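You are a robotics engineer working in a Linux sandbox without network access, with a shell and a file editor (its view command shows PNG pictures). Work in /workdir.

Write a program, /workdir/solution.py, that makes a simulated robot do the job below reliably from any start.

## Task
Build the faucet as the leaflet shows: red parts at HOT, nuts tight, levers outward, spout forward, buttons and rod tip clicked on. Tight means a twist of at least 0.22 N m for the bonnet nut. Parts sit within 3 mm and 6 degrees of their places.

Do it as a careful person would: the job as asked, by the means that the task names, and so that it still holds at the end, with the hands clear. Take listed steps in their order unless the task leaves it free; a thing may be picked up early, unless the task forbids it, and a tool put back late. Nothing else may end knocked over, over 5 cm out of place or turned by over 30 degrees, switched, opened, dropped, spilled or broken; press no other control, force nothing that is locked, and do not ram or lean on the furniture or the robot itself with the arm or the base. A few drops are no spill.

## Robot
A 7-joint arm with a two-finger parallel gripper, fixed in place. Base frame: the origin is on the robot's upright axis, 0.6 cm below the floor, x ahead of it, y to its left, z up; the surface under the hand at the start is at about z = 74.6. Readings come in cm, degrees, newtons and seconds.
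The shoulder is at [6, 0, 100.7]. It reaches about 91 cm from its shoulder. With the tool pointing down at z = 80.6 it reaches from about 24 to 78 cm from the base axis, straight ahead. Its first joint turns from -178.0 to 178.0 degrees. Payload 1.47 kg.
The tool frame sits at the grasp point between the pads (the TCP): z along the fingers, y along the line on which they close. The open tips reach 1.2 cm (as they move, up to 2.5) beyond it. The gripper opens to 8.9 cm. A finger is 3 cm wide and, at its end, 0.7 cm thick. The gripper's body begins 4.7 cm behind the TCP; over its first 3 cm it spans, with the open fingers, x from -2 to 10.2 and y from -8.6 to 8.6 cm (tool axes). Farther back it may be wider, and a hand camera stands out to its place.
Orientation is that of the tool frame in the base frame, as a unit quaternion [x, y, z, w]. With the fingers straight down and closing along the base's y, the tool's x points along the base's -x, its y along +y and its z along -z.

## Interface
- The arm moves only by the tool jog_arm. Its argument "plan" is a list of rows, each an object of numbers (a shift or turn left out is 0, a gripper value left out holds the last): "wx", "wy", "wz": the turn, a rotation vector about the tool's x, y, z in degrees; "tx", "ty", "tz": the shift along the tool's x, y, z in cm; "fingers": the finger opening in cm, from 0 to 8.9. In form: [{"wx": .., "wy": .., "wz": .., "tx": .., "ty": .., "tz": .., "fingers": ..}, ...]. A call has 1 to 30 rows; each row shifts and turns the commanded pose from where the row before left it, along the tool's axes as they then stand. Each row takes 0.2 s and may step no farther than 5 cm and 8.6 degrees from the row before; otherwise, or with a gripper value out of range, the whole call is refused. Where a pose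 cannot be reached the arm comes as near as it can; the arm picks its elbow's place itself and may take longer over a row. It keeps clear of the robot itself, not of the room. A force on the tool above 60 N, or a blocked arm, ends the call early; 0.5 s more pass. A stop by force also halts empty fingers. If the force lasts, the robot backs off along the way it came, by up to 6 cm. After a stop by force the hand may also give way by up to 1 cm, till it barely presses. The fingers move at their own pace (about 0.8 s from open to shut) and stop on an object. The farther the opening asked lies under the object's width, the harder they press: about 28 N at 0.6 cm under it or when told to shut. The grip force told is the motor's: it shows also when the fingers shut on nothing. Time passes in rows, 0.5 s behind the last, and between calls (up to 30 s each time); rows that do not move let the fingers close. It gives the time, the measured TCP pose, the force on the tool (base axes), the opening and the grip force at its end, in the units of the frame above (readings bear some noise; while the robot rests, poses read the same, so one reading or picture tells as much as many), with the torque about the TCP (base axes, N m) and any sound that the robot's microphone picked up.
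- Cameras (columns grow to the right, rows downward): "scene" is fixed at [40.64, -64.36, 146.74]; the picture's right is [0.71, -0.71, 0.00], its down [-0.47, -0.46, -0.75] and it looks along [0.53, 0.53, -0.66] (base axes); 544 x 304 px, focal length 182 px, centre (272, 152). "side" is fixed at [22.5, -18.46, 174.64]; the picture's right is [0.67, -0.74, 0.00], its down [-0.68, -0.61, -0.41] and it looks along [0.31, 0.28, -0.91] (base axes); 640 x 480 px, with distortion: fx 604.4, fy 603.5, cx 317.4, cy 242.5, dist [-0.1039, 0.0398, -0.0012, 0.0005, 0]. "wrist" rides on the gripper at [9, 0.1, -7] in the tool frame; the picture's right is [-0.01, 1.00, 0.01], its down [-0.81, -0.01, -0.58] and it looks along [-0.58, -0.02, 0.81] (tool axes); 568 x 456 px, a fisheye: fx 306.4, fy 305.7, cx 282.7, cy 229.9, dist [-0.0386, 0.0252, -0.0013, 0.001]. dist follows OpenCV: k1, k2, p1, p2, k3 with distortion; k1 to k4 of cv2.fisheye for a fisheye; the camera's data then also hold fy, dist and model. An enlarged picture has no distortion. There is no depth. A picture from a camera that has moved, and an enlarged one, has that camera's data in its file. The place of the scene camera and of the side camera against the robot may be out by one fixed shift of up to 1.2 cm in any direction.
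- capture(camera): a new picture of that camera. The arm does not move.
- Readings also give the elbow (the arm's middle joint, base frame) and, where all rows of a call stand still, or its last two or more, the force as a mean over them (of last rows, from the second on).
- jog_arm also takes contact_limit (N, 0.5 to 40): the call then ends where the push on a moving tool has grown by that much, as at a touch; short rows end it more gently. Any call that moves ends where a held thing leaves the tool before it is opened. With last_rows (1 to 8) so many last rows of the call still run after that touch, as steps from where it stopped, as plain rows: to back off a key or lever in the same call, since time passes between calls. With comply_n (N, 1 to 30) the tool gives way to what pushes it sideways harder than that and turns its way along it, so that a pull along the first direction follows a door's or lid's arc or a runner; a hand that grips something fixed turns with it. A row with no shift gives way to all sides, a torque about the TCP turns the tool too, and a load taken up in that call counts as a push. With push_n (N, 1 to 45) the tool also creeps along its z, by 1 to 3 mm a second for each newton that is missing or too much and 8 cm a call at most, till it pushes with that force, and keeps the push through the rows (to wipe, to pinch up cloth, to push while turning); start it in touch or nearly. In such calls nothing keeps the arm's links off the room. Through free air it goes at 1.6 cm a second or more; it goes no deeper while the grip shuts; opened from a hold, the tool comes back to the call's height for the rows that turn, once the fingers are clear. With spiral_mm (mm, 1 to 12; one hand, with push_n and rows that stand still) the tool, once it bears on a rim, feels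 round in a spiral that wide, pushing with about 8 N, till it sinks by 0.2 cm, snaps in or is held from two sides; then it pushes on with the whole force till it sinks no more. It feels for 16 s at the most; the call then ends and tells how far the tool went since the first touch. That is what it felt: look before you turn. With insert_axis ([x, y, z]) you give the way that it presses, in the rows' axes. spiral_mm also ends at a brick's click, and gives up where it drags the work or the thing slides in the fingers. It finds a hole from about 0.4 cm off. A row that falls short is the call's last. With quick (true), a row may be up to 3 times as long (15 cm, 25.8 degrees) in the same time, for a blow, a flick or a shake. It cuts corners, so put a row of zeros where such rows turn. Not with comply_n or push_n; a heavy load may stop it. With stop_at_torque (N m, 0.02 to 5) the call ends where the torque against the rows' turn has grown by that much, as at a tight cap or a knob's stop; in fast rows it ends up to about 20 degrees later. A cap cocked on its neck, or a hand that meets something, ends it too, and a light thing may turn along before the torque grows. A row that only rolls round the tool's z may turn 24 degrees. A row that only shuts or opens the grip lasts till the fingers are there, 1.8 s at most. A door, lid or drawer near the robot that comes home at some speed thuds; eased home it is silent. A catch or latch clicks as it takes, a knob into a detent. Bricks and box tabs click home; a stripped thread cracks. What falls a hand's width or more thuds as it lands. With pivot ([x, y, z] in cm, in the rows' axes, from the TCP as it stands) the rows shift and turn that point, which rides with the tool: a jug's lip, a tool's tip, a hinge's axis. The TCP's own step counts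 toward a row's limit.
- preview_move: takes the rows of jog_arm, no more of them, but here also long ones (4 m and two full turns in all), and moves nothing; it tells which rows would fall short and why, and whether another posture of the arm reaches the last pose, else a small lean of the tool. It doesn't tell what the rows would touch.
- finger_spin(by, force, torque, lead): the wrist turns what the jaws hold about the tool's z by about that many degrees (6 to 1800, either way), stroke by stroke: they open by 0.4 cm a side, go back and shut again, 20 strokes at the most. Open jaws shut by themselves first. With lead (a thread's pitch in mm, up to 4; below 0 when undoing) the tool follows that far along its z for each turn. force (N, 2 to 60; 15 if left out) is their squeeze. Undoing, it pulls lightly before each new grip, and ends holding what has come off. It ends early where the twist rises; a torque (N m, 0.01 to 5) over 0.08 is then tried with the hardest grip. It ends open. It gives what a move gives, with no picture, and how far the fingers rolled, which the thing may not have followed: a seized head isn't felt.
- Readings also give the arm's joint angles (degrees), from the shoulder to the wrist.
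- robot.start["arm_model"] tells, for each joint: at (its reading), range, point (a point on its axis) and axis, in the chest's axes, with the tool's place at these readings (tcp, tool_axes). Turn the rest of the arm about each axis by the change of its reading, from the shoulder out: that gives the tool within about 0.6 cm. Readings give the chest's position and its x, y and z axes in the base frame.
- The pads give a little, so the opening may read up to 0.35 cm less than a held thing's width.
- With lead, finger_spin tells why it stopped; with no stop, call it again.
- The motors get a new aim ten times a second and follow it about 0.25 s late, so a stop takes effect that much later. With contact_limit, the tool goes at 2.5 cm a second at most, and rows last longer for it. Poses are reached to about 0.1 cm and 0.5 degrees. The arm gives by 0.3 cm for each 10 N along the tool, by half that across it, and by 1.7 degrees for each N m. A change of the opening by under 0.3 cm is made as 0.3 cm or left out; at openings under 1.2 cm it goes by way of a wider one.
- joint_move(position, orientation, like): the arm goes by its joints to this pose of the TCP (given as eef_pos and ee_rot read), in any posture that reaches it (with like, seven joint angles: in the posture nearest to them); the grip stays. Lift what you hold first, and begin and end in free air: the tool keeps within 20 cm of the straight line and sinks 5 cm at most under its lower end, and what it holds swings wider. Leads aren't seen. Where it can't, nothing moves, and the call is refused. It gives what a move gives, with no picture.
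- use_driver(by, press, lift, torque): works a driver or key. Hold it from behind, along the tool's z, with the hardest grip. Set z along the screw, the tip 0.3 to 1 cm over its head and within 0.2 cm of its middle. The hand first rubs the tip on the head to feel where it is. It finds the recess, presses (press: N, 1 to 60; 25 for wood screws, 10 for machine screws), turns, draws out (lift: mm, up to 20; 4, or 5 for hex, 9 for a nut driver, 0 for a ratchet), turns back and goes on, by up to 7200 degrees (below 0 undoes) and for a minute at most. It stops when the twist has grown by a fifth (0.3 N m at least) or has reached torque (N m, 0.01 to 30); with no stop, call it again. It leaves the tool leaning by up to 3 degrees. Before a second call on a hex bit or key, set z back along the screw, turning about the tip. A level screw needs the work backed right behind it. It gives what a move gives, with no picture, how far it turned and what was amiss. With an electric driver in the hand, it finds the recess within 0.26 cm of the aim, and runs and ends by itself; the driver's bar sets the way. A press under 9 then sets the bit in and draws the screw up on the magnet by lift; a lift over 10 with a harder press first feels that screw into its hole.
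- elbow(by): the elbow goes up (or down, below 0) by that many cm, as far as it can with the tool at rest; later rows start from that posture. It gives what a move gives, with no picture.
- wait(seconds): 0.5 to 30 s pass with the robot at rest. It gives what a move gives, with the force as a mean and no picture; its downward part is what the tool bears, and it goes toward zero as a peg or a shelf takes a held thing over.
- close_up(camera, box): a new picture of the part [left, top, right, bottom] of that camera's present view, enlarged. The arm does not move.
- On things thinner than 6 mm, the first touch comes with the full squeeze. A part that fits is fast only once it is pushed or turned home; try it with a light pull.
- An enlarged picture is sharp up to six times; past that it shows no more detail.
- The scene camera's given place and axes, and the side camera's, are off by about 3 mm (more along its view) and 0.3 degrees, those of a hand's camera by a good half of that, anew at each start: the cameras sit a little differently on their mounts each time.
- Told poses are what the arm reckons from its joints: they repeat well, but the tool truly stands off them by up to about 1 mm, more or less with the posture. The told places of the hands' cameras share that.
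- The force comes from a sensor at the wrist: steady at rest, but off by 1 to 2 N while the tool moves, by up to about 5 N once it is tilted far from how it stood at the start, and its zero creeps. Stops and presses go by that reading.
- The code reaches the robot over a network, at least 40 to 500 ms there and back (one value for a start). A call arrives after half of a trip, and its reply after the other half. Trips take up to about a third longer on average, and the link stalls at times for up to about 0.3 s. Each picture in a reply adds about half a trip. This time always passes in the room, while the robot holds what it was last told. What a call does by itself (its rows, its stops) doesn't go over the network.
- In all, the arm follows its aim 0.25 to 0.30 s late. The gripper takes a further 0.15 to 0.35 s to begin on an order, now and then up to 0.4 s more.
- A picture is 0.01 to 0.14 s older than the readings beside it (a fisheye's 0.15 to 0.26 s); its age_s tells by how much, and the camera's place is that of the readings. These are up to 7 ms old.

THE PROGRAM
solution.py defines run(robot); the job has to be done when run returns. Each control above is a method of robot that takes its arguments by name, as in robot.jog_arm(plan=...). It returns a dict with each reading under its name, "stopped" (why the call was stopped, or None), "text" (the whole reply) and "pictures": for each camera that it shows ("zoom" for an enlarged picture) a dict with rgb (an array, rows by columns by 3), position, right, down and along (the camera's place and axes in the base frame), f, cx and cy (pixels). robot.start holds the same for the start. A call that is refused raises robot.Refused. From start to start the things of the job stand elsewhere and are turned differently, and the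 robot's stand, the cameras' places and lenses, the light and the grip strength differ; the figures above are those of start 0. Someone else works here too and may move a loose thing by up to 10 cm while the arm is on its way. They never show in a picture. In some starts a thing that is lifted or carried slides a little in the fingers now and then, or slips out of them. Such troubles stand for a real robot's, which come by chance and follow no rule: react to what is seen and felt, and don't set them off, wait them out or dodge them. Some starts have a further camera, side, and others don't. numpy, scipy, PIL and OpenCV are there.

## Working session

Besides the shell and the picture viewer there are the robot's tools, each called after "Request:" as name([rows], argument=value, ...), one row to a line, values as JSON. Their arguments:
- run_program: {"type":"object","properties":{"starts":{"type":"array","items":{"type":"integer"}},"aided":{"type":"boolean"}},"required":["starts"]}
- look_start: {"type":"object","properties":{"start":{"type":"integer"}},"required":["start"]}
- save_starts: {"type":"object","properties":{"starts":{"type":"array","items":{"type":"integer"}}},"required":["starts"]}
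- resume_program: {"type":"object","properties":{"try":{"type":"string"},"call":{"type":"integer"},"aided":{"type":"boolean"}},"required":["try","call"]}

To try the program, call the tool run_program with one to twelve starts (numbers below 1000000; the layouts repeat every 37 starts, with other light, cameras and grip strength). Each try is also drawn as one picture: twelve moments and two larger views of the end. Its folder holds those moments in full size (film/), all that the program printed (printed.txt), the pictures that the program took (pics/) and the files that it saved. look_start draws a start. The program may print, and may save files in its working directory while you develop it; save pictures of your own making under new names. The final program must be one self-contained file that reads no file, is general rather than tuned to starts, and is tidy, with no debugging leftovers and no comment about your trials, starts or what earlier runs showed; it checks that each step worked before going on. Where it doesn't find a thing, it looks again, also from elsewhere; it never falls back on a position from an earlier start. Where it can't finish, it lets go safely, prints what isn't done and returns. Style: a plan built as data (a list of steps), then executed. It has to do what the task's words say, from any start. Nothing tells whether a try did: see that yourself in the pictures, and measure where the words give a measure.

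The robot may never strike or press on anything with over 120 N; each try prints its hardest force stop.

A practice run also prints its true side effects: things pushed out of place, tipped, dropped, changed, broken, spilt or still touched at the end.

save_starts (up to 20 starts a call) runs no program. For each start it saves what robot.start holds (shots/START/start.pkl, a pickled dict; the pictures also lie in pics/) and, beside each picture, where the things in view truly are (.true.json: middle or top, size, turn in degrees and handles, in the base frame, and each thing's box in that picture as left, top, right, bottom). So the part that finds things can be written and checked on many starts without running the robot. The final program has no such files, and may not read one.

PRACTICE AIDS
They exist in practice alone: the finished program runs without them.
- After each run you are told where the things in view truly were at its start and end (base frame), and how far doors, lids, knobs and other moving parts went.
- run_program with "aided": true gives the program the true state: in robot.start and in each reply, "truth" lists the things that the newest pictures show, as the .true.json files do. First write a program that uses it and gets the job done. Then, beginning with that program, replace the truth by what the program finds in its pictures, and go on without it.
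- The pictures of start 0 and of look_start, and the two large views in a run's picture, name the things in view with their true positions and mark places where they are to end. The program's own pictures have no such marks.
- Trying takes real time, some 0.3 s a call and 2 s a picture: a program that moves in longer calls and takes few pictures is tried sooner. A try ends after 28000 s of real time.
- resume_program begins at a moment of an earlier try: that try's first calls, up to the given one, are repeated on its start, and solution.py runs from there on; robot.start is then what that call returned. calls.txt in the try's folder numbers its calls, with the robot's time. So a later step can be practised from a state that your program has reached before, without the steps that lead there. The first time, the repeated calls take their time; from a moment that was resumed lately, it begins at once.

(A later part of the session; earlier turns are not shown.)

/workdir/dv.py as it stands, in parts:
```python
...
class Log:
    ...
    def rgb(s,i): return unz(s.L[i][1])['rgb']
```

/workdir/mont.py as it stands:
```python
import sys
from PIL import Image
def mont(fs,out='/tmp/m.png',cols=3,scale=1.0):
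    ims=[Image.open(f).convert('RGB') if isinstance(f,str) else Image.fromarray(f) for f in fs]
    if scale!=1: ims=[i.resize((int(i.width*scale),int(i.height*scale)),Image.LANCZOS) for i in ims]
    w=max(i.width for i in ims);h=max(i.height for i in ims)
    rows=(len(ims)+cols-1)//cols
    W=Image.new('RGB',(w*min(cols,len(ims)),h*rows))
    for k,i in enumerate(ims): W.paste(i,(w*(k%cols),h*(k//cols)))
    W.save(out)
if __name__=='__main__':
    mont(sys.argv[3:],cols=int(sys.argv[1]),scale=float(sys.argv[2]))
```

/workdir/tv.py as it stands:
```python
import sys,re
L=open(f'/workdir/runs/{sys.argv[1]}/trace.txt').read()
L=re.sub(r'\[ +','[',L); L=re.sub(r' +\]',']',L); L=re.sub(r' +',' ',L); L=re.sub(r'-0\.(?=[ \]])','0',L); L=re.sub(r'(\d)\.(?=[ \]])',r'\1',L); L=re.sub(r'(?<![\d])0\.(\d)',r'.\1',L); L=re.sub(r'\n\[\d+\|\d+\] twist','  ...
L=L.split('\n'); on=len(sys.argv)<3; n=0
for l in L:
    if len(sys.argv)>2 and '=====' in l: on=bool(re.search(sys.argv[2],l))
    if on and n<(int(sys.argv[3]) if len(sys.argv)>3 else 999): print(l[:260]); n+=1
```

```bash
cd /workdir && cat dev/a_geom.py dev/c_view.py dev/e_find.py
```

```text
"""Builds the basin faucet of the leaflet with the wrist camera and the force sensor.

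Lengths are in cm, angles in degrees, forces in N. A pose is a 4 x 4 matrix.
"""
from collections import namedtuple
from functools import cached_property, lru_cache

import cv2
import numpy as np
from scipy.spatial import cKDTree
from scipy.spatial.transform import Rotation

X, Y, Z = np.eye(3)


# ---------------------------------------------------------------- poses

def unit(v):
    v = np.asarray(v, float)
    return v / np.maximum(np.linalg.norm(v, axis=-1, keepdims=True), 1e-12)


def length(v):
    return np.linalg.norm(v, axis=-1)


def pose(axes=np.eye(3), origin=(0, 0, 0)):
    out = np.eye(4)
    out[:3, :3], out[:3, 3] = axes, origin
    return out


def shift(v):
    return pose(origin=v)


def turn(rotation_vector):
    return pose(cv2.Rodrigues(np.radians(np.asarray(rotation_vector, float)))[0])


def turn_of(frame):
    return Rotation.from_matrix(frame[:3, :3]).as_rotvec(degrees=True)


def inverse(frame):
    return pose(frame[:3, :3].T, -frame[:3, :3].T @ frame[:3, 3])


def moved(frame, points):
    return np.asarray(points, float) @ frame[:3, :3].T + frame[:3, 3]


def nudged(frame, change, pivot):
    """The frame shifted by change[:3] and turned by change[3:] about a point, in base axes."""
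    return shift(pivot + change[:3]) @ turn(change[3:]) @ shift(-pivot) @ frame


def heading(v):
    return np.degrees(np.arctan2(v[1], v[0]))


def wrapped(angle):
    return (angle + 180) % 360 - 180


def ramp(value, none, full):
    return np.clip((value - none) / (full - none), 0, 1)


def angle_between(a, b):
    return np.degrees(np.arccos(np.clip(unit(a) @ unit(b), -1, 1)))


def swing(a, b):
    """The shortest turn that takes direction a to direction b."""
    return turn(unit(np.cross(a, b)) * angle_between(a, b))


def circle(count):
    angles = (np.arange(count) + 0.5) * 2 * np.pi / count
    return np.stack([np.cos(angles), np.sin(angles), 0 * angles], 1)


def spaced(a, b, gap):
    """Points about a gap apart on the way from a to b."""
    a, b = np.asarray(a, float), np.asarray(b, float)
    count = max(1, int(round(length(b - a) / gap)))
    return a + (np.arange(count)[:, None] + 0.5) / count * (b - a)


def lattice(*axes):
    return np.stack(np.meshgrid(*axes, indexing="ij"), -1).reshape(-1, len(axes)).astype(float)


# ---------------------------------------------------------------- solids
# Each solid tells which points lie inside it, which edges a picture taken from an eye point
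# may show (as points and tangents), and gives points on its skin.

class Lathe:
    """A solid of revolution about z, given by its closed (radius, z) profile."""

    CELL = 0.01

    def __init__(self, profile, smooth=()):
        self.profile = np.array(profile, float)
        self.rims = [p for i, p in enumerate(self.profile) if p[0] > 0 and i not in smooth]
        self.sides = list(zip(self.profile, np.roll(self.profile, -1, 0)))
        self.bottom = self.profile[:, 1].min() - 4 * self.CELL

    @cached_property
    def section(self):
        cells = np.round((self.profile - [0, self.bottom]) / self.CELL).astype(np.int32)
        mask = np.zeros(cells.max(0)[::-1] + 4, np.uint8)
        return cv2.erode(cv2.fillPoly(mask, [cells], 1), np.ones((5, 5), np.uint8)) > 0

    def contains(self, p):
        rows, columns = self.section.shape
        column = np.minimum(np.hypot(p[..., 0], p[..., 1]) / self.CELL + 0.5, columns - 1)
        row = np.clip((p[..., 2] - self.bottom) / self.CELL + 0.5, 0, rows - 1)
        return self.section[row.astype(int), column.astype(int)]

    def edges(self, eye, gap):
        for radius, z in self.rims:
            ring = circle(max(8, int(2 * np.pi * radius / gap)))
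            yield ring * radius + z * Z, ring[:, [1, 0, 2]] * [-1, 1, 0]
        for (r0, z0), (r1, z1) in self.sides:
            if z1 - z0 < 0.19:
                continue
            cosine = (r0 + (r1 - r0) / (z1 - z0) * (eye[2] - z0)) / max(length(eye[:2]), 1e-9)
            for side in (-1, 1) if abs(cosine) < 1 else ():
                angle = np.arctan2(eye[1], eye[0]) + side * np.arccos(cosine)
                out = np.array([np.cos(angle), np.sin(angle), 0])
                yield straight_edge(out * r0 + z0 * Z, out * r1 + z1 * Z, gap)

    def skin(self, gap):
        stations = [p for a, b in self.sides if a[0] + b[0] > 0 for p in (a, *spaced(a, b, gap))]
        return np.vstack([circle(max(4, int(2 * np.pi * r / gap))) * r + z * Z for r, z in stations])


class Slab:
    """A plate from z = 0 up, with rounded corners and with holes given as (x, y, radius)."""

    def __init__(self, size, corner=0.0, holes=()):
        self.core = np.array(size[:2]) / 2 - corner
        self.height, self.corner, self.holes = size[2], corner, holes

    def contains(self, p, margin=0.02):
        beyond = np.abs(p[..., :2]) - self.core
        outside = length(np.maximum(beyond, 0)) + np.minimum(beyond.max(-1), 0)
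        inside = (outside < self.corner - margin) & (p[..., 2] > margin) & (p[..., 2] < self.height - margin)
        for x, y, radius in self.holes:
            inside &= np.hypot(p[..., 0] - x, p[..., 1] - y) > radius + margin
        return inside

    def edges(self, eye, gap):
        (a, b), r = self.core, self.corner
        for z in (0, self.height):
            for s in (-1, 1):
                yield straight_edge([-a, s * (b + r), z], [a, s * (b + r), z], gap)
                yield straight_edge([s * (a + r), -b, z], [s * (a + r), b, z], gap)
            if r > 0:
                ring = circle(4 * max(1, int(1.6 * r / gap)))
                yield ring * r + np.sign(ring) * [a, b, 0] + z * Z, np.cross(Z, ring)
            for x, y, radius in self.holes:
                ring = circle(max(8, int(8 * radius / gap)))
                yield ring * radius + [x, y, z], np.cross(Z, ring)
        for signs in lattice((-1, 1), (-1, 1), [0]):
            centre = signs * [a, b, 0]
            for side in (-1, 1):
                out = side * unit(np.cross(Z, eye - centre))
                if (out * signs >= 0).all():
                    yield straight_edge(centre + r * out, centre + r * out + self.height * Z, gap / 2)

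    def skin(self, gap):
        a, b = self.core + self.corner
        spans = ((-a, a), (-b, b), (0, self.height))
        points = lattice(*[np.linspace(lo, hi, int((hi - lo) / gap) + 2) for lo, hi in spans])
        return points[self.contains(points, -0.01) & ~self.contains(points, 0.6 * gap)]


class Tube:
    """A round tube along a centre line."""

    def __init__(self, line, radius):
        self.line, self.radius = np.array(line, float), radius
        self.along = unit(np.gradient(self.line, axis=0))

    def contains(self, p):
        nearest = ((self.line ** 2).sum(1) - 2 * p @ self.line.T).min(-1) + (p ** 2).sum(-1)
        return nearest < (self.radius - 0.03) ** 2

    def edges(self, eye, gap):
        sight = eye - self.line
        sight -= self.along * (sight * self.along).sum(1, keepdims=True)
        cosine = np.minimum(self.radius / length(sight), 1)[:, None]
        for side in (-1, 1):
            out = unit(sight) * cosine + side * np.cross(self.along, unit(sight)) * np.sqrt(1 - cosine ** 2)
            yield self.line + self.radius * out, self.along

    def skin(self, gap):
        across = np.cross(self.along, Y)
        return np.vstack([self.line + self.radius * (c * across + s * Y) for c, s, _ in circle(12)])


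def straight_edge(a, b, gap):
    points = spaced(a, b, gap)
    return points, np.tile(unit(np.subtract(b, a)), (len(points), 1))


class Body:
    """A rigid shape made of solids, each alone or as (solid, pose)."""

    STEPS = 0.06 + 0.05 * np.arange(34) + 0.005 * np.arange(34) ** 2

    def __init__(self, *solids, gap=0.15):
        self.solids = [s if isinstance(s, tuple) else (s, np.eye(4)) for s in solids]
        self.gap, self._sketches = gap, {}

    @cached_property
    def skin(self):
        points = np.vstack([moved(frame, solid.skin(max(0.3, self.gap))) for solid, frame in self.solids])
        return points[np.unique(np.round(points / self.gap), axis=0, return_index=True)[1]]

    @cached_property
    def middle(self):
        return (self.skin.min(0) + self.skin.max(0)) / 2

    @cached_property
    def radius(self):
        return length(self.skin - self.middle).max()

    def apart(self, frame, other):
        """How far the body's points lie apart, at most, between two poses."""
        return length(moved(frame, self.skin[::7]) - moved(other, self.skin[::7])).max()

    def hides(self, points, eye):
        """Which of the points the body hides from the eye."""
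        probes = points[:, None] + unit(eye - points)[:, None] * self.STEPS[:, None]
        return np.any([solid.contains(moved(inverse(frame), probes)).any(1) for solid, frame in self.solids], 0)

    def all_edges(self, eye, gap):
        pieces = [(moved(frame, p), t @ frame[:3, :3].T) for solid, frame in self.solids
                  for p, t in solid.edges(moved(inverse(frame), eye), gap)]
        return np.vstack([p for p, _ in pieces]), np.vstack([t for _, t in pieces])

    def edges(self, eye, gap):
        points, tangents = self.all_edges(eye, gap)
        seen = ~self.hides(points, eye)
        return points[seen], tangents[seen]

    def sketch(self, eye, gap):
        """The edges as seen from about the eye's direction; these are kept for later."""
        key = (*np.round(unit(eye - self.middle) * 8), gap)
        if key not in self._sketches:
            points, tangents = self.edges(self.middle + 30 * unit(key[:3]), gap)
            apart = np.unique(np.round(points / (0.6 * gap)), axis=0, return_index=True)[1]
            self._sketches[key] = points[apart], tangents[apart]
        return self._sketches[key]


# ---------------------------------------------------------------- pictures

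HUES = {"red": 355, "blue": 215, "brass": 42}


class View:
    """An enlarged picture of the wrist camera, with the hand's pose when it was taken."""

    SECTORS = 12

    def __init__(self, picture, mount_error, tool, opening):
        self.rgb = np.asarray(picture["rgb"], np.uint8)
        self.told = camera_pose(picture)
        self.frame = self.told @ mount_error
        self.f, self.centre = picture["f"], np.array([picture["cx"] - 0.5, picture["cy"] - 0.5])
        self.size = np.array(self.rgb.shape[1::-1])
        self.tool, self.opening = tool, opening
        self._responses = {}

    @property
    def eye(self):
        return self.frame[:3, 3]

    def pixels(self, points, to_camera=None):
        p = moved(inverse(self.frame) if to_camera is None else to_camera, points)
        return self.centre + self.f * p[..., :2] / np.maximum(p[..., 2:], 1e-3)

    def on_level(self, pixels, z):
        """Where the rays through these pixels meet a level plane."""
        flat = (np.asarray(pixels, float) - self.centre) / self.f
        rays = flat @ self.frame[:3, :2].T + self.frame[:3, 2]
        return self.eye + rays * (z - self.eye[2]) / np.minimum(rays[..., 2:], -1e-3)

    def scale(self, point):
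        """Pixels to the cm at a point."""
        return self.f / max(self.depth(point), 1e-3)

    def frames(self, points, border=3):
        """Which points lie within the picture."""
        uv = self.pixels(points)
        return (uv > border).all(-1) & (uv < self.size - 1 - border).all(-1)

    def past_hand(self, points):
        """Which points are not behind the hand."""
        to_tool = inverse(self.tool)
        eye = moved(to_tool, self.eye)
        rays = moved(to_tool, points) - eye + 1e-9
        boxes = hand_boxes(self.opening)[:SEEN_BOXES] + [[0.03], [-0.03]]
        crossings = (boxes[None] - eye) / rays[:, None, None]
        enters, leaves = crossings.min(2).max(2), crossings.max(2).min(2)
        return ~((enters < np.minimum(leaves, 1)) & (enters > 0)).any(1)

    def shows(self, points):
        return self.frames(points) & self.past_hand(points)

    def depth(self, points):
        return (points - self.eye) @ self.frame[:3, 2]

    @cached_property
    def backdrop(self):
        """For each pixel, the depth at which the hand or a known thing ends the search for others."""
        depths = np.pad(np.full(self.size[::-1] - 2, 1e3, np.float32), 1)
        for box in hand_boxes(self.opening)[:SEEN_BOXES]:
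            corners = moved(self.tool, box_corners(box[None]))
            hull = cv2.convexHull(self.pixels(corners).clip(-2e4, 2e4).astype(np.int32))
            cv2.fillConvexPoly(depths, hull, self.depth(corners).mean())
        return depths

    def cover(self, points, radius):
        """Makes a known thing, given by points on it, a part of the backdrop."""
        points = points[self.frames(points, 0)]
        if len(points):
            columns, rows = np.rint(self.pixels(points)).astype(int).T
            depths = np.full(self.backdrop.shape, 1e3, np.float32)
            np.minimum.at(depths, (rows, columns), self.depth(points) - 0.5)
            span = 2 * min(int(radius * self.scale(points.mean(0)) + 0.5), 25) + 1
            disc = cv2.getStructuringElement(cv2.MORPH_ELLIPSE, (span, span))
            np.minimum(self.backdrop, cv2.erode(depths, disc), out=self.backdrop)

    def uncovered(self, points):
        return self.depth(points) < self.sample(self.backdrop, points)

    def outline(self, body, frame, screens=(), gap=None):
        """The body's visible edge points (in its own frame), their pixels and their normals."""
        eye = moved(inverse(frame), self.eye)
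        points, tangents = body.sketch(eye, gap) if gap else body.edges(eye, body.gap)
        world = moved(frame, points)
        seen = np.full(len(world), True) if gap else self.shows(world)
        for other, place in screens:
            back = inverse(place)
            seen &= ~other.hides(moved(back, world), moved(back, self.eye))
        uv = self.pixels(world[seen])
        along = unit(self.pixels(moved(frame, points[seen] + 0.01 * tangents[seen])) - uv)
        return points[seen], uv, along[:, ::-1] * [-1, 1]

    @property
    def smooth(self):
        return cv2.GaussianBlur(np.float32(self.rgb), (0, 0), 1.1)

    @cached_property
    def tints(self):
        """For each colour that matters in the job, a map (0 to 255) of where it is."""
        smooth = self.smooth
        hue, saturation, value = cv2.split(cv2.cvtColor(smooth / 255, cv2.COLOR_RGB2HSV))
        strong = ramp(saturation, 0.35, 0.65) * ramp(value, 0.06, 0.14)
        warmth = np.log((smooth[..., 0] + 12) / (smooth[..., 2] + 12))
        tone, grain = np.log(value + 0.08), self.f / 80
        mottle = cv2.GaussianBlur(np.abs(tone - cv2.GaussianBlur(tone, (0, 0), grain)), (0, 0), grain)
        coarse = cv2.resize(np.uint8(255 * value), None, fx=0.7 / grain, fy=0.7 / grain, interpolation=cv2.INTER_AREA)
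        lightness = 255 * value / (1.0 + cv2.resize(cv2.medianBlur(coarse, 15), value.shape[::-1]))
< truncated lines 371-374 >
..., 0.06),
                **{name: strong * ramp(np.abs(wrapped(hue - middle)), 32, 17) for name, middle in HUES.items()}}
        return {name: np.uint8(255 * share) for name, share in maps.items()}

    def tint(self, colour, points):
        """How much (0 to 1) of a colour is seen at points in space."""
        return self.sample(self.tints[colour], points) / 255

    @property
    def chroma(self):
        tone = np.log(cv2.blur(self.smooth, (3, 3)) + 8)
        return tone - tone.mean(2, keepdims=True)

    def sample(self, image, points):
        """The values of a map of this picture at points in space; 0 outside of it."""
        uv = np.rint(self.pixels(points)).astype(int)
        inside = np.clip(uv, 0, self.size - 1)
        return (image[inside[..., 1], inside[..., 0]].T * (inside == uv).all(-1).T).T

    @cached_property
    def gradients(self):
        """Colour gradients along the columns and the rows, in hundredths of a just visible edge."""
        tone = np.sqrt(self.smooth + 12)
        both = np.dstack([cv2.Sobel(tone, cv2.CV_32F, 1, 0), cv2.Sobel(tone, cv2.CV_32F, 0, 1)]) / 8
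        return np.int16(100 * both / (0.035 + 2.6 * min(np.percentile(length(both[::3, ::3]), 25), 0.06)))

    @cached_property
    def ridges(self):
        """The strength (0 to 1) of the thinned edges, and the direction across them."""
        gx, gy = np.dsplit(np.float32(self.gradients) / 100, 2)
        xx, yy, xy = (gx * gx).sum(2), (gy * gy).sum(2), (gx * gy).sum(2)
        angle = 0.5 * np.arctan2(2 * xy, xx - yy)
        size = np.sqrt(np.hypot(xx - yy, 2 * xy))
        rows, columns = np.indices(size.shape, np.float32)

        def beside(step):
            return cv2.remap(size, columns + step * np.cos(angle), rows + step * np.sin(angle),
                             cv2.INTER_LINEAR, borderMode=cv2.BORDER_REPLICATE)

        crest = (size >= beside(1)) & (size >= beside(-1))
        sharp = size - 0.8 * np.minimum(beside(4), beside(-4))
        return np.float16([np.clip((sharp - 0.6) / 1.6, 0, 1) * crest, angle])

    @cached_property
    def from_edges(self):
        """How many pixels each pixel lies from an edge."""
        edges = (self.ridges[0] > 0.25) & (cv2.erode(self.backdrop, np.ones((9, 9))) > 18)
        return cv2.convertScaleAbs(cv2.distanceTransform(np.uint8(~edges), cv2.DIST_L2, 3))

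    def responses(self, slack):
        """For each direction, a map of how well an edge point fits, less the chance of clutter.

        The maps have the coarser a pitch the greater the slack; that pitch is given with them.
        """
        if slack not in self._responses:
            strength, angle = np.float32(self.ridges)
            disc = cv2.getStructuringElement(cv2.MORPH_ELLIPSE, (2 * slack + 1,) * 2)
            maps, pitch = [], 1 if slack < 2 else 2 if slack < 8 else 4
            for sector in range(self.SECTORS):
                agree = np.clip(4 * np.cos(2 * angle - np.float32(2 * np.pi * sector / self.SECTORS)) - 2.8, 0, 1)
                near = cv2.GaussianBlur(cv2.dilate(strength * agree, disc), (0, 0), 0.5 * slack)
                near -= 0.7 * cv2.blur(near, (12 * slack + 25,) * 2)
                maps.append(np.int8(120 * cv2.resize(near, None, fx=1 / pitch, fy=1 / pitch)))
            self._responses[slack] = np.array(maps), pitch
        return self._responses[slack]

    def edge_offsets(self, uv, normals, reach):
        """How far along each normal the likeliest edge lies, and how clear it is (0 to 1)."""
        steps = np.arange(-np.ceil(reach) - 4, np.ceil(reach) + 5)
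        along = normals[:, ::-1] * [-1, 1]
        across = lengthwise = 0
        for aside in (-2, 0, 2):
            at = ((uv + aside * along)[:, None] + steps[:, None] * normals[:, None]).astype(np.float32)
            g = cv2.remap(self.gradients, at[..., 0], at[..., 1], cv2.INTER_LINEAR).reshape(len(uv), -1, 2, 3)
            across = across + np.einsum("nsdc,nd->nsc", g, normals) / 300
            lengthwise = lengthwise + np.einsum("nsdc,nd->nsc", g, along) / 300
        size = length(across)
        before, here, after = size[:, 3:-5], size[:, 4:-4], size[:, 5:-3]
        sharp = here - 0.8 * np.minimum(size[:, :-8], size[:, 8:]) - 2 * length(lengthwise)[:, 4:-4]
        clear = np.clip((sharp - 0.2) / 1.4, 0, 1) * ((here >= before) & (here > after))
        offsets = steps[4:-4] + np.clip(0.5 * (after - before) / np.maximum(2 * here - before - after, 1e-6), -1, 1)
        best = np.argmax(clear * np.exp(-1.5 * (offsets / reach) ** 2), 1)
        return offsets[np.arange(len(uv)), best], clear[np.arange(len(uv)), best]


def camera_pose(picture):
    axes = np.column_stack([picture["right"], picture["down"], picture["along"]])
    return pose(Rotation.from_matrix(axes).as_matrix(), picture["position"])


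def adjust(sights, spread, reach):
    """Fits parameters so that the edges of bodies fall on those in pictures.

    sights(x) lists (view, body, pose, screens) for the parameters x, and spread tells how far
    each parameter is likely to be from zero. Gives x and the share of the edges that then fit.
    """
    spread = np.asarray(spread, float)
    free = np.flatnonzero(spread)
    x, share = np.zeros(len(spread)), 0.0
    for stage in (1, 1, 0.6, 0.6, 0.35, 0.35, 0.2, 0.1, 0, 0):
        varied = [sights(x + 1e-3 * np.eye(len(x))[i]) for i in free]
        normal, pull = np.diag(spread[free] ** -2.0), -x[free] / spread[free] ** 2
        hits = []
        for k, (view, body, frame, screens) in enumerate(sights(x)):
            points, uv, normals = view.outline(body, frame, screens)
            if len(uv) < 8:
                continue
            scale = view.scale(moved(frame, points.mean(0)))
            finest = max(2.0, 0.04 * scale)
            window = max(finest, stage * reach * scale)
            offsets, clear = view.edge_offsets(uv, normals, window)
            slopes = np.column_stack([((view.pixels(moved(v[k][2], points)) - uv) * normals).sum(1) / 1e-3
                                      for v in varied])
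            weights = clear * np.maximum(1 - (offsets / (1.2 * window)) ** 2, 0) ** 2
            normal += slopes.T * weights @ slopes / window ** 2
            pull += slopes.T @ (weights * offsets) / window ** 2
            hits.append(clear * np.maximum(1 - (offsets / finest) ** 2, 0))
        if not hits:
            return x, 0.0
        x[free] += np.linalg.solve(normal, pull)
        share = float(np.concatenate(hits).mean())
    return x, share


def refine(views, body, frame, spread, reach=0.25, screens=()):
    """The pose near the given one at which the body fits the views best, and how well it fits."""
    pivot = moved(frame, body.middle)
    change, share = adjust(lambda x: [(v, body, nudged(frame, x, pivot), screens) for v in views], spread, reach)
    return nudged(frame, change, pivot), share


def scan(views, body, frame, shifts, slack, screens=()):
    """How well the body's edges fit the views for each of many shifts of its pose."""
    total, count = np.zeros(len(shifts)), np.ones(len(shifts))
    for view in views:
        points, _, normals = view.outline(body, frame, screens, max(body.gap, 1.5 * slack))
        wanted = slack * view.scale(moved(frame, body.middle))
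        maps, pitch = view.responses(min((1, 2, 3, 5, 8, 12), key=lambda s: abs(np.log(s / wanted))))
        sectors = np.round(np.arctan2(normals[:, 1], normals[:, 0]) / np.pi * view.SECTORS).astype(int) % view.SECTORS
        local, slides = moved(inverse(view.frame) @ frame, points), shifts @ view.frame[:3, :3]
        x, y, z = slides.T.astype(np.float32)[:, :, None] + local.T.astype(np.float32)[:, None]
        zoom = np.float32(view.f) / np.maximum(z, 1)
        columns, rows = (np.clip(p * zoom + np.float32(c + 0.5), 0, int(n) - 1).astype(np.int32)
                         for p, c, n in zip((x, y), view.centre, view.size))
        seen = z < view.backdrop[rows, columns]
        total += (maps[sectors, rows * seen // pitch, columns * seen // pitch] * seen).sum(1) / 120
        count += seen.sum(1) + 0.4 * len(points) / len(views)
    return total / count


def colour_match(views, marks, frame, shifts):
    """How well marks, as (colour, points), fit the views for each of many shifts of their frame."""
    match = np.ones(len(shifts))
    for colour, points in marks:
        places = moved(frame, points) + shifts[:, None]
        seen = [view.uncovered(places) for view in views]
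        found = sum((view.tint(colour, places) * s).sum(1) for view, s in zip(views, seen))
        match *= (found / np.maximum(sum(s.sum(1) for s in seen), 1)) ** (1 / len(marks))
    return match


def best_fit(views, body, frames, shifts, slack, screens=(), handicaps=0.0):
    """The best of all the shifts of all the frames."""
    scores = np.array([scan(views, body, frame, shifts, slack, screens) - handicaps for frame in frames])
    which, where = np.unravel_index(scores.argmax(), scores.shape)
    return shift(shifts[where]) @ frames[which]


def ticks(half, step):
    return np.arange(-round(half / step), round(half / step) + 1) * step


def square(half, step):
    return lattice(ticks(half, step), ticks(half, step), [0])


# ---------------------------------------------------------------- finding the faucet

TABLE_ABOUT = 74.0


def faucet_marks(hot):
    """Points of the faucet's frame that have a telling colour, if HOT is on this side."""
    label = lattice((-0.5, 0.5), np.linspace(-1.8, 1.8, 5), [0]) + LABEL * X
    rim = circle(8) * 1.1 + 4.2 * Z
    around = np.vstack([lattice((-8, 9), ticks(9, 3), [-DECK]), lattice(ticks(4, 2), (-13.5, 13.5), [-DECK])])
    return [("warm", label + hot * SPAN * Y), ("cool", label - hot * SPAN * Y),
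            ("warm", rim + SPAN * Y), ("warm", rim - SPAN * Y), ("warm", circle(8) * 0.85 + 5.2 * Z),
            ("speckled", lattice((-4, 0, 5), [9.5], [0])), ("speckled", lattice((-4, 0, 5), [-9.5], [0])),
            ("speckled", lattice([4.8], ticks(6, 3), [0])), ("plain", around)]


def match_marks(views, hot, frames, shifts):
    """The best score of the faucet's colours over all shifts of the frames, the side and the pose."""
    best = (0.0, hot, frames[0])
    for frame in frames:
        seen = [np.mean([v.tint(colour, moved(frame, points) + shifts[:, None]).mean(1) for v in views], 0)
                for colour, points in faucet_marks(hot)]
        scores = np.prod(seen, 0) ** (1 / len(seen))
        if scores.max() > best[0]:
            best = (scores.max(), hot, shift(shifts[scores.argmax()]) @ frame)
    return best


def spot_faucet(view):
    """The faucet's score, HOT side and rough pose from one wide view."""
    span = int(view.f / 5)
    brass_on_stone = view.tints["warm"] / 255 * cv2.blur(view.tints["speckled"] / 255, (span, span))
    rows, columns = np.nonzero(brass_on_stone[::2, ::2] > 0.25)
    tops = view.on_level(2 * np.column_stack([np.r_[columns, 0], np.r_[rows, 0]]), TABLE_ABOUT + DECK + 5.2)
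    frames = [shift(-5.2 * Z) @ turn(yaw * Z) for yaw in range(0, 360, 5)]
    guesses = [match_marks([view], hot, frames, tops[::len(tops) // 2500 + 1]) for hot in (1, -1)]
    return max(guesses, key=lambda guess: guess[0])


def align_faucet(views, hot, frame):
    """The faucet's pose to a few millimetres, from near views and a rough pose."""
    _, _, frame = match_marks(views, hot, [frame @ turn(yaw * Z) for yaw in ticks(12, 3)],
                              lattice(ticks(2.5, 0.5), ticks(2.5, 0.5), ticks(3, 0.75)))
    for reach, step, swivel in ((1.8, 0.3, 2.5), (0.45, 0.15, 0.8)):
        frame = best_fit(views, POSTS, [frame @ turn(yaw * Z) for yaw in ticks(3 * swivel, swivel)],
                         lattice(ticks(reach, step), ticks(reach, step), ticks(1.4 * reach, 2 * step)), step + 0.05)
    return frame


def calibrate(post_views, finger_views, hot, faucet):
    """Fits the error of the camera's told place on the hand, and the faucet's pose, to the views.

    Gives both, and the share of the posts' edges that fit in the worst view.
    """
    def corrected(error):
        for view in post_views + finger_views:
            view.frame = view.told @ error
        return error

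    def changed(x):
        return shift(x[:3]) @ turn(x[3:6]), nudged(faucet, x[6:], faucet[:3, 3])

    def sights(x):
        error, frame = changed(x)
        wanted = [(v, POSTS, frame) for v in post_views] + [(v, f, v.tool) for v, f in zip(finger_views, fingers)]
        return [(v, body, v.frame @ inverse(v.frame @ error) @ at, ()) for v, body, at in wanted]

    fingers = [finger_body(v.opening) for v in finger_views]
    corrected(np.eye(4))
    offsets = lattice(*[ticks(0.8, 0.1)] * 3)
    scores = sum(scan([v], f, v.tool, -offsets @ v.frame[:3, :3].T, 0.12) for v, f in zip(finger_views, fingers))
    mount_error = corrected(shift(offsets[np.argmax(scores - 0.1 * length(offsets) ** 2)]))
    faucet = align_faucet(post_views, hot, faucet)
    for reach in (0.4, 0.25, 0.15):
        change, _ = adjust(sights, [0.2] * 3 + [0.3] * 3 + [0.3, 0.3, 0.5, 0, 0, 2], reach)
        further, faucet = changed(change)
        mount_error = corrected(mount_error @ further)
    return mount_error, faucet, min(refine([v], POSTS, faucet, [0.05] * 3 + [0] * 3, 0.1)[1] for v in post_views)


def hand_over(level):
    """A measure of how far a tool pose leaves the hand under a level."""
    return lambda tool: max(0.0, level - moved(tool, box_corners(hand_boxes(4)))[:, 2].min())


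def find_faucet(arm):
    """Looks round for the faucet and sets the camera right by it. Gives its pose and its HOT side."""
    def glance(spot, distance, margin):
        arm.travel(arm.viewpoint(spot, distance), hand_over(TABLE_ABOUT + 26), WIDEST)
        return spot_faucet(arm.look(spot, margin))

    ahead = arm.linkage.bearing(arm.tool[:3, 3])
    for reach, aside in lattice((44, 58), (0, -40, 40, -80, 80)):
        spot = arm.linkage.shoulder * [1, 1, 0] + moved(turn((ahead + aside) * Z), [reach, 0, TABLE_ABOUT])
        score, hot, faucet = glance(spot, 42, 27)
        if score > 0.35 and 30 < arm.linkage.range_of(faucet[:3, 3]) < 72:
            score, hot, faucet = glance(faucet[:3, 3], 35, 17)
        if score > 0.55:
            post_views, finger_views = [], []
            for swivel in (-110, 0, 110):
                arm.travel(arm.viewpoint(faucet[:3, 3], 25, swivel, (-17, -10, 0)), hand_over(TABLE_ABOUT + 14))
                post_views.append(arm.look(moved(faucet, POSTS.skin), 3))
            for opening in (6, 2.5):
                arm.grip(opening)
                finger_views.append(arm.look(moved(arm.tool, finger_body(opening).skin), 0.6))
            mount_error, faucet, share = calibrate(post_views, finger_views, hot, faucet)
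            if share > 0.3:
                arm.mount_error = mount_error
                return faucet, max((1, -1), key=lambda side: match_marks(post_views, side, [faucet], square(0, 1))[0])
    raise Impasse("the faucet was not found")
```

```bash
cd /workdir && python3 tv.py 022_start6 'lift rod' 200 | cut -c1-170 | head -70; echo; python3 tv.py 022_start5 'lift rod' 300 | cut -c1-150 | tail -40
```

```text
[133|947] ===== 8 lift rod 1344.9 1363 83
[135|955] inspect d[0 0 0][3.7 2.3 -40] .08 col1.00
[135|955] inspect d[0 0 0][3.7 2.3 -40] .08 col1.00
[137|965] take rod sc.56 s0 @[16.6 -29.4 1.8] cost .8+.0+.4 lean15 to[3 0 0] []
[138|969] sighted rod d[-.03 0 0] .84 
[139|974] sighted rod d[-.03 -.01 0] .90 
[139|978] ! jog_arm thud [.1 .4 .2] w 2.61
[139|980] PRINT lift rod: TEST DROP
[144|1005] take rod sc.51 s1 @[13.5 -20.4 -2.5] cost 8.6+5.3+4.2 lean75 to[-7 -44 -3] []
[145|1011] sighted rod d[.06 -.1 .01] .44 
[145|1012] ! jog_arm stopped in row 9: the force on the tool changed by as much as was asked; the commanded pose now lies on the ro [.1 .5 .7] w 1.55
[145|1012] PRINT lift rod: the fingers met something on the way to the rod
[150|1037] take rod sc.48 s1 @[13.5 -20.4 -2.4] cost 5.8+1.0+4.4 lean75 to[3 0 0] []
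[151|1043] sighted rod d[-.02 -.08 -.07] .70 
[152|1049] sighted rod d[-.07 -.02 -.14] .74 
[152|1051] ! jog_arm stopped in row 3: the force on the tool passed its limit at 60 N (the readings are from after the stop); the c [-.9 1.1 3.5] w .0
[152|1051] PRINT lift rod: the arm was stopped (stopped in row 3: the force on the tool passed its limit at 60 N (the readings are from after the stop); the commanded pos
[157|1076] take rod sc.47 s1 @[13.5 -20.4 -2.3] cost 5.8+1.0+4.4 lean75 to[3 0 0] []
[158|1082] sighted rod d[-.04 -.1 -.02] .47 
[159|1088] sighted rod d[.11 -.05 -.08] .67 
[159|1090] PRINT lift rod: the part slipped out of the fingers
[164|1115] PRINT lift rod: the fingers can't get at the rod
[169|1138] PRINT lift rod: the fingers can't get at the rod
[174|1162] PRINT lift rod: the fingers can't get at the rod
[181|1194] PRINT lift rod: the fingers can't get at the rod
[186|1218] PRINT lift rod: the fingers can't get at the rod
[191|1242] PRINT lift rod: the fingers can't get at the rod
[196|1266] PRINT lift rod: the fingers can't get at the rod
[201|1290] PRINT lift rod: the fingers can't get at the rod
[206|1314] PRINT lift rod: the fingers can't get at the rod
[211|1338] PRINT lift rod: the fingers can't get at the rod
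[214|1353] PRINT FAILED the lift rod could not be fitted


[174|1105] PRINT lift rod: the fingers can't get at the rod
[183|1145] search 0 rod
[192|1182] PRINT lift rod: the fingers can't get at the rod
[199|1213] take rod sc.43 s0 @[4.5 -15.2 .6] cost .0+.0+.0 lean0 to[3 0 0] []
[200|1218] sighted rod d[.06 .06 0] .02 
[200|1218] PRINT lift rod: the rod is no longer where it was
[209|1259] search 0 rod
[218|1296] search 1 rod
[238|1389] take rod sc.28 s1 @[5 -32.7 -1.7] cost 7.9+3.5+4.1 lean90 to[3 0 0] []
[239|1396] sighted rod d[.01 -.01 0] .38 
[240|1402] sighted rod d[.02 -.04 .01] .41 
[240|1403] PRINT lift rod: the fingers missed the rod
[247|1436] take rod sc.43 s0 @[4.5 -15.4 .6] cost .0+.0+.0 lean0 to[3 0 0] []
[248|1441] sighted rod d[.03 .04 0] .01 
[248|1441] PRINT lift rod: the rod is no longer where it was
[257|1482] search 0 rod
[264|1511] PRINT lift rod: the fingers can't get at the rod
[273|1550] take rod sc.33 s0 @[4.8 -13.7 .6] cost .0+.0+.0 lean0 to[3 0 0] []
[274|1555] sighted rod d[-.08 -.06 0] .02 
[274|1555] PRINT lift rod: the rod is no longer where it was
[283|1596] search 0 rod
[292|1633] search 1 rod
[316|1743] search 2 rod
[323|1772] take rod sc.49 s1 @[4.4 -15.9 -2.9] cost 8.6+.4+4.2 lean75 to[-7 -48 -3] []
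[324|1778] sighted rod d[-.1 .06 -.03] .61 
[325|1784] sighted rod d[0 -.02 .01] .27 
[326|1793] hold kept[-.08 -.01 -.16][.3 -1.8 0] .47 slid[-.32 .01 -.63][0 -7.1 0] .63
[330|1820] take rod sc.43 s1 @[-7.4 -44.7 -2.5] cost 7.2+1.5+.6 lean60 to[3 0 0] []
[331|1825] sighted rod d[-.14 -.1 -.1] .46 
[331|1826] ! jog_arm stopped in row 10: the force on the tool changed by as much as was asked; the commanded pose now lies on the r [-.7 -.9 .5] w 2.1
[331|1826] PRINT lift rod: the fingers met something on the way to the rod
[340|1866] PRINT lift rod: the fingers can't get at the rod
[345|1889] take rod sc.43 s1 @[-7.5 -38.8 -2.8] cost 7.9+.4+4.1 lean90 to[3 0 0] []
[346|1895] sighted rod d[-.1 -.14 .02] .49 
[347|1898] sighted rod d[.04 -.06 -.02] .62 
[348|1906] hold kept[0 -.02 -.07][0 -.5 0] .65 slid[0 -.02 -.07][0 -.6 0] .66
[349|1908] host posts d[-.05 -.06 0] .63
[349|1922] sunk left -.06 at[2.59 .04 -.06] F[0 -1 8]
[349|1926] PRINT FAILED the lift rod could not be fitted
```

```bash
cd /workdir && grep -nE "^(104[2-9]|105[0-3]) " runs/022_start6/calls.txt | cut -c1-400; ./py - <<'E'
from dv import *
from mont import mont
L=Log('022_start6')
mont([L.rgb(i) for i in (143,144,150,151,152,157,158,162)],4,0.6)
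E
```

```text
1042:1042 1463.9 s jog_arm
1043:1043 1464.0 s close_up
1044:1044 1466.9 s jog_arm
1045:1045 1467.7 s jog_arm
1046:1046 1468.6 s jog_arm
1047:1047 1469.5 s jog_arm
1048:1048 1470.5 s jog_arm
1049:1049 1470.7 s close_up
1050:1050 1472.3 s jog_arm
1051:1051 1473.3 s jog_arm
1052:1052 1474.6 s jog_arm
1053:1053 1475.9 s jog_armTraceback (most recent call last):
  File "<stdin>", line 4, in <module>
  File "/workdir/mont.py", line 8, in mont
    W=Image.new('RGB',(w*min(cols,len(ims)),h*rows))
    return im._new(core.fill(mode, size, color))
                   ~~~~~~~~~^^^^^^^^^^^^^^^^^^^
TypeError: 'float' object cannot be interpreted as an integer
```

View /tmp/m.png

```text
The path /tmp/m.png does not exist. Please provide a valid path.
```

```bash
cd /workdir && cat mont.py dv.py py; ls /tmp/*.py /tmp/dev_021 2>&1 | head; ./py - <<'E'
from dv import *
from mont import mont
L=Log('022_start6')
mont([L.rgb(i) for i in (143,144,150,151,152,157,158,162)],cols=4,scale=0.6)
E
```

```text
import sys
from PIL import Image
def mont(fs,out='/tmp/m.png',cols=3,scale=1.0):
    ims=[Image.open(f).convert('RGB') if isinstance(f,str) else Image.fromarray(f) for f in fs]
    if scale!=1: ims=[i.resize((int(i.width*scale),int(i.height*scale)),Image.LANCZOS) for i in ims]
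    w=max(i.width for i in ims);h=max(i.height for i in ims)
    rows=(len(ims)+cols-1)//cols
    W=Image.new('RGB',(w*min(cols,len(ims)),h*rows))
    for k,i in enumerate(ims): W.paste(i,(w*(k%cols),h*(k//cols)))
    W.save(out)
if __name__=='__main__':
    mont(sys.argv[3:],cols=int(sys.argv[1]),scale=float(sys.argv[2]))
import pickle,sys,time
import numpy as np
np.set_printoptions(precision=3,suppress=True,linewidth=170)
import glob
for _f in sorted(glob.glob('/workdir/dev/[a-h]_*.py')): exec(compile(open(_f).read(),_f,'exec'))
from mont import mont
def oldlog(run,fix=np.eye(4)):
    L=pickle.load(open(f'/workdir/runs/{run}/log.pkl','rb')); out={}
    for tag,pic,p,R,w,tr in L: out.setdefault(tag,[]).append(View(unz(pic),fix,pose(R,p),w))
    return out
def draw(view,items,k=1,gain=1.0):
    im=np.clip(255*(view.rgb/255)**(1/gain),0,255).astype(np.uint8)
    im=cv2.resize(im,None,fx=k,fy=k,interpolation=cv2.INTER_CUBIC)
    for it in items:
        _,uv,n=view.outline(it[0],it[1],it[2] if len(it)>2 else ())
        if not len(uv): continue
        o,c=view.edge_offsets(uv,n,2.5)
        for p,oo,cc in zip(uv,o,c):
            cv2.circle(im,tuple(np.round(((p+.5)*k-.5)*8).astype(int).tolist()),9,(0,255,0) if cc>.3 and abs(oo)<2 else (255,0,255),-1,cv2.LINE_AA,3)
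    return im
def fitdims(sights,x0,spread,windows=(12,12,8,8,5,5,3,3,2,2,2),verbose=True):
    """like adjust, but bodies depend on x as well"""
    x0=np.array(x0,float); x=x0.copy(); spread=np.array(spread,float); free=np.flatnonzero(spread)
    for w in windows:
        S=sights(x); V=[sights(x+1e-5*np.eye(len(x))[i]) for i in free]
        N=np.diag(spread[free]**-2.); b=-(x-x0)[free]/spread[free]**2; hits=[];res=[]
        for k,(view,body,fr,scr) in enumerate(S):
            eye=moved(inverse(fr),view.eye); P,Tn=body.all_edges(eye,body.gap)
            seen=~body.hides(P,eye)&view.shows(moved(fr,P))
            uv=view.pixels(moved(fr,P[seen])); n=unit(view.pixels(moved(fr,P[seen]+.01*Tn[seen]))-uv)[:,::-1]*[-1,1]
            o,c=view.edge_offsets(uv,n,w); J=[]
            for v in V:
                Q=v[k][1].all_edges(eye,body.gap)[0]
                if len(Q)!=len(P): Q=P
                J.append(((view.pixels(moved(v[k][2],Q[seen]))-uv)*n).sum(1)/1e-5)
            J=np.array(J).T; W=c*np.maximum(1-(o/(1.2*w))**2,0)**2
            N+=J.T*W@J/w**2*4; b+=J.T@(W*o)/w**2*4; hits.append(W.mean()); res.append(np.sqrt((W*o*o).sum()/W.sum()))
        x[free]+=np.linalg.solve(N,b)
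    if verbose: print('hits',np.round(hits,2),'rms',np.round(res,2))
    return x
def P6(x): return shift(x[:3])@turn(x[3:6])
SURV={2:'018_start2',**{k:f'019_start{k}' for k in (0,3,4,5,7,8,9,10,11)}}
DECKS={0:77.62,2:76.02,3:76.68,4:76.95,5:77.65,6:76.43,7:77.12,8:77.02,9:76.88,10:76.65,11:76.12}
def info(run): return pickle.load(open(f'/workdir/runs/{run}/info.pkl','rb'))
NM={'bonnet nut':'nut','cold cartridge':'blue cartridge','hot cartridge':'red cartridge','cold index button':'blue button','hot index button':'red button','cover plate':'plate','faucet handle':'handle','lift rod':'rod','lift rod tip':'rod tip','spout':'spout','spout ring':'ring','valve seat':'seat','parts block':'block'}

def unz(pic): return pic if pic['rgb'].ndim==3 else {**pic,'rgb':cv2.imdecode(pic['rgb'],1)}
def trace(*a): pass
class Log:
    def __init__(s,run): s.L=pickle.load(open(f'/workdir/runs/{run}/log.pkl','rb')); s.I=info(run); s.F=s.I['F']
    def __getitem__(s,i): tag,pic,p,R,w,tr=s.L[i]; return View(unz(pic),s.I['fix'],pose(R,p),w)
    def rgb(s,i): return unz(s.L[i][1])['rgb']
#!/bin/bash
rm -f /tmp/m.png; cd /workdir; PYTHONPATH=$PYTHONPATH:/workdir exec python3 "$@"
/tmp/e.py
/tmp/t.py
/tmp/t1.py
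/tmp/t2.py
/tmp/t3.py
/tmp/t4.py
/tmp/t5.py
/tmp/t6.py
/tmp/t7.py
/tmp/v.py
```

View /tmp/m.png

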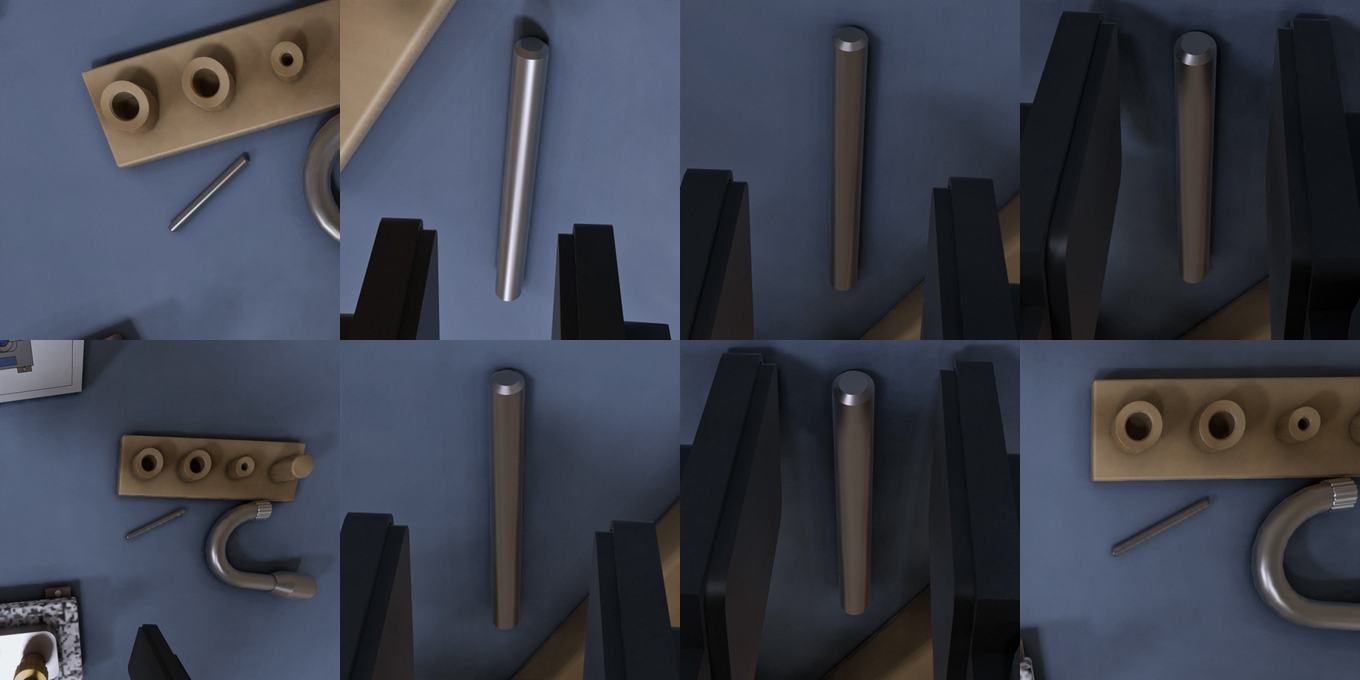

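```bash
cd /workdir && ls runs/022_start5 runs/021_start11; tail -5 runs/022_start5/printed.txt | cut -c1-600; python3 tv.py 021_start11 'spout$' 40 | cut -c1-200 | head -40
```

```text
runs/021_start11:
calls.txt
film
film.png
info.pkl
log.pkl
pics
printed.txt
solution.py
trace.txt

runs/022_start5:
calls.txt
film
film.png
info.pkl
log.pkl
pics
printed.txt
solution.py
trace.txt
lift rod: the fingers can't get at the rod
lift rod: the rod is no longer where it was
lift rod: the fingers met something on the way to the rod
lift rod: the fingers can't get at the rod
FAILED the lift rod could not be fitted
```

```bash
cd /workdir && cat tv.py; grep -n -B6 -A10 "left the tool" runs/021_start11/trace.txt | cut -c1-220; for r in runs/02[0-2]_*; do echo $r $(grep -c "left the tool" $r/trace.txt 2>/dev/null); done
```

```text
import sys,re
L=open(f'/workdir/runs/{sys.argv[1]}/trace.txt').read()
L=re.sub(r'\[ +','[',L); L=re.sub(r' +\]',']',L); L=re.sub(r' +',' ',L); L=re.sub(r'-0\.(?=[ \]])','0',L); L=re.sub(r'(\d)\.(?=[ \]])',r'\1',L); L=re.sub(r'(?<![\d])0\.(\d)',r'.\1',L); L=re.sub(r'\n\[\d+\|\d+\] twist',' tw',L)
L=L.split('\n'); on=len(sys.argv)<3; n=0
for l in L:
    if len(sys.argv)>2 and '=====' in l: on=bool(re.search(sys.argv[2],l))
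    if on and n<(int(sys.argv[3]) if len(sys.argv)>3 else 999): print(l[:260]); n+=1
152-[156|1134] inspect d[ 0.02 -0.04 -0.05][ 0.1 -0.1  0. ] 0.59 col0.60
153-[156|1135] ===== 10 spout 1928.2 2438 174
154-[158|1143] inspect d[-0.05  0.36  0.12][  0.1  -0.  -22.9] 0.13 col1.00
155-[160|1153] take spout sc0.39 @[ 11.1 -37.6  -1.7] cost 0.8+2.3+0.4 lean105 to[ -1. -40.  -1.] []
156-[161|1158] sighted spout d[-0.01 -0.01  0.05] 0.52 
157-[162|1162] sighted spout d[-0.02  0.02  0.04] 0.58 
158:[162|1167]   ! joint_move the held thing left the tool; the commanded pose is now the measured one thud [ 0.3 -1.1  0.9] w 0.0
159:[162|1167] PRINT spout: the arm was stopped (the held thing left the tool; the commanded pose is now the measured one)
160-[167|1191] take spout sc0.35 @[ -2.7 -37.7  -1.7] cost 1.6+0.0+0.0 lean90 to[ 0. -0.  3.] []
161-[168|1197] sighted spout d[-0.04  0.02  0.07] 0.52 
162-[169|1203] sighted spout d[-0.06 -0.03  0.03] 0.55 
163-[170|1211] hold kept[ 0.05  0.06 -0.01][ 0.3 -0.4  0.2] 0.55 slid[ 0.05  0.06 -0.01][ 0.2 -0.6  0.1] 0.57
164-[171|1213] host posts d[-0.07 -0.01 -0.  ] 0.61
165-[171|1228] sunk left -0.00 at[ 0.02 -0.08  2.7 ] F[-2. -1. 16.]
166-[173|1243] inspect d[-0.17 -0.01 -0.05][-0.  -0.8 -0. ] 0.43 col1.00
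167-[173|1244] ===== 11 HOT handle 2108.0 2597 180
168-[175|1252] inspect d[-0.04  0.49  1.9 ][-0.   0.  14.9] 0.08 col1.00
169-[177|1261] take handle sc0.54 @[16.3 16.9  0.1] cost 7.8+0.0+3.1 lean15 to[0. 5. 2.] []
runs/020_start3 0
runs/020_start4 0
runs/020_start7 0
runs/021_start0
runs/021_start11 2
runs/021_start4 0
runs/021_start7
runs/021_start8 0
runs/022_start0 0
runs/022_start2 0
runs/022_start3 0
runs/022_start5 0
runs/022_start6 0
```

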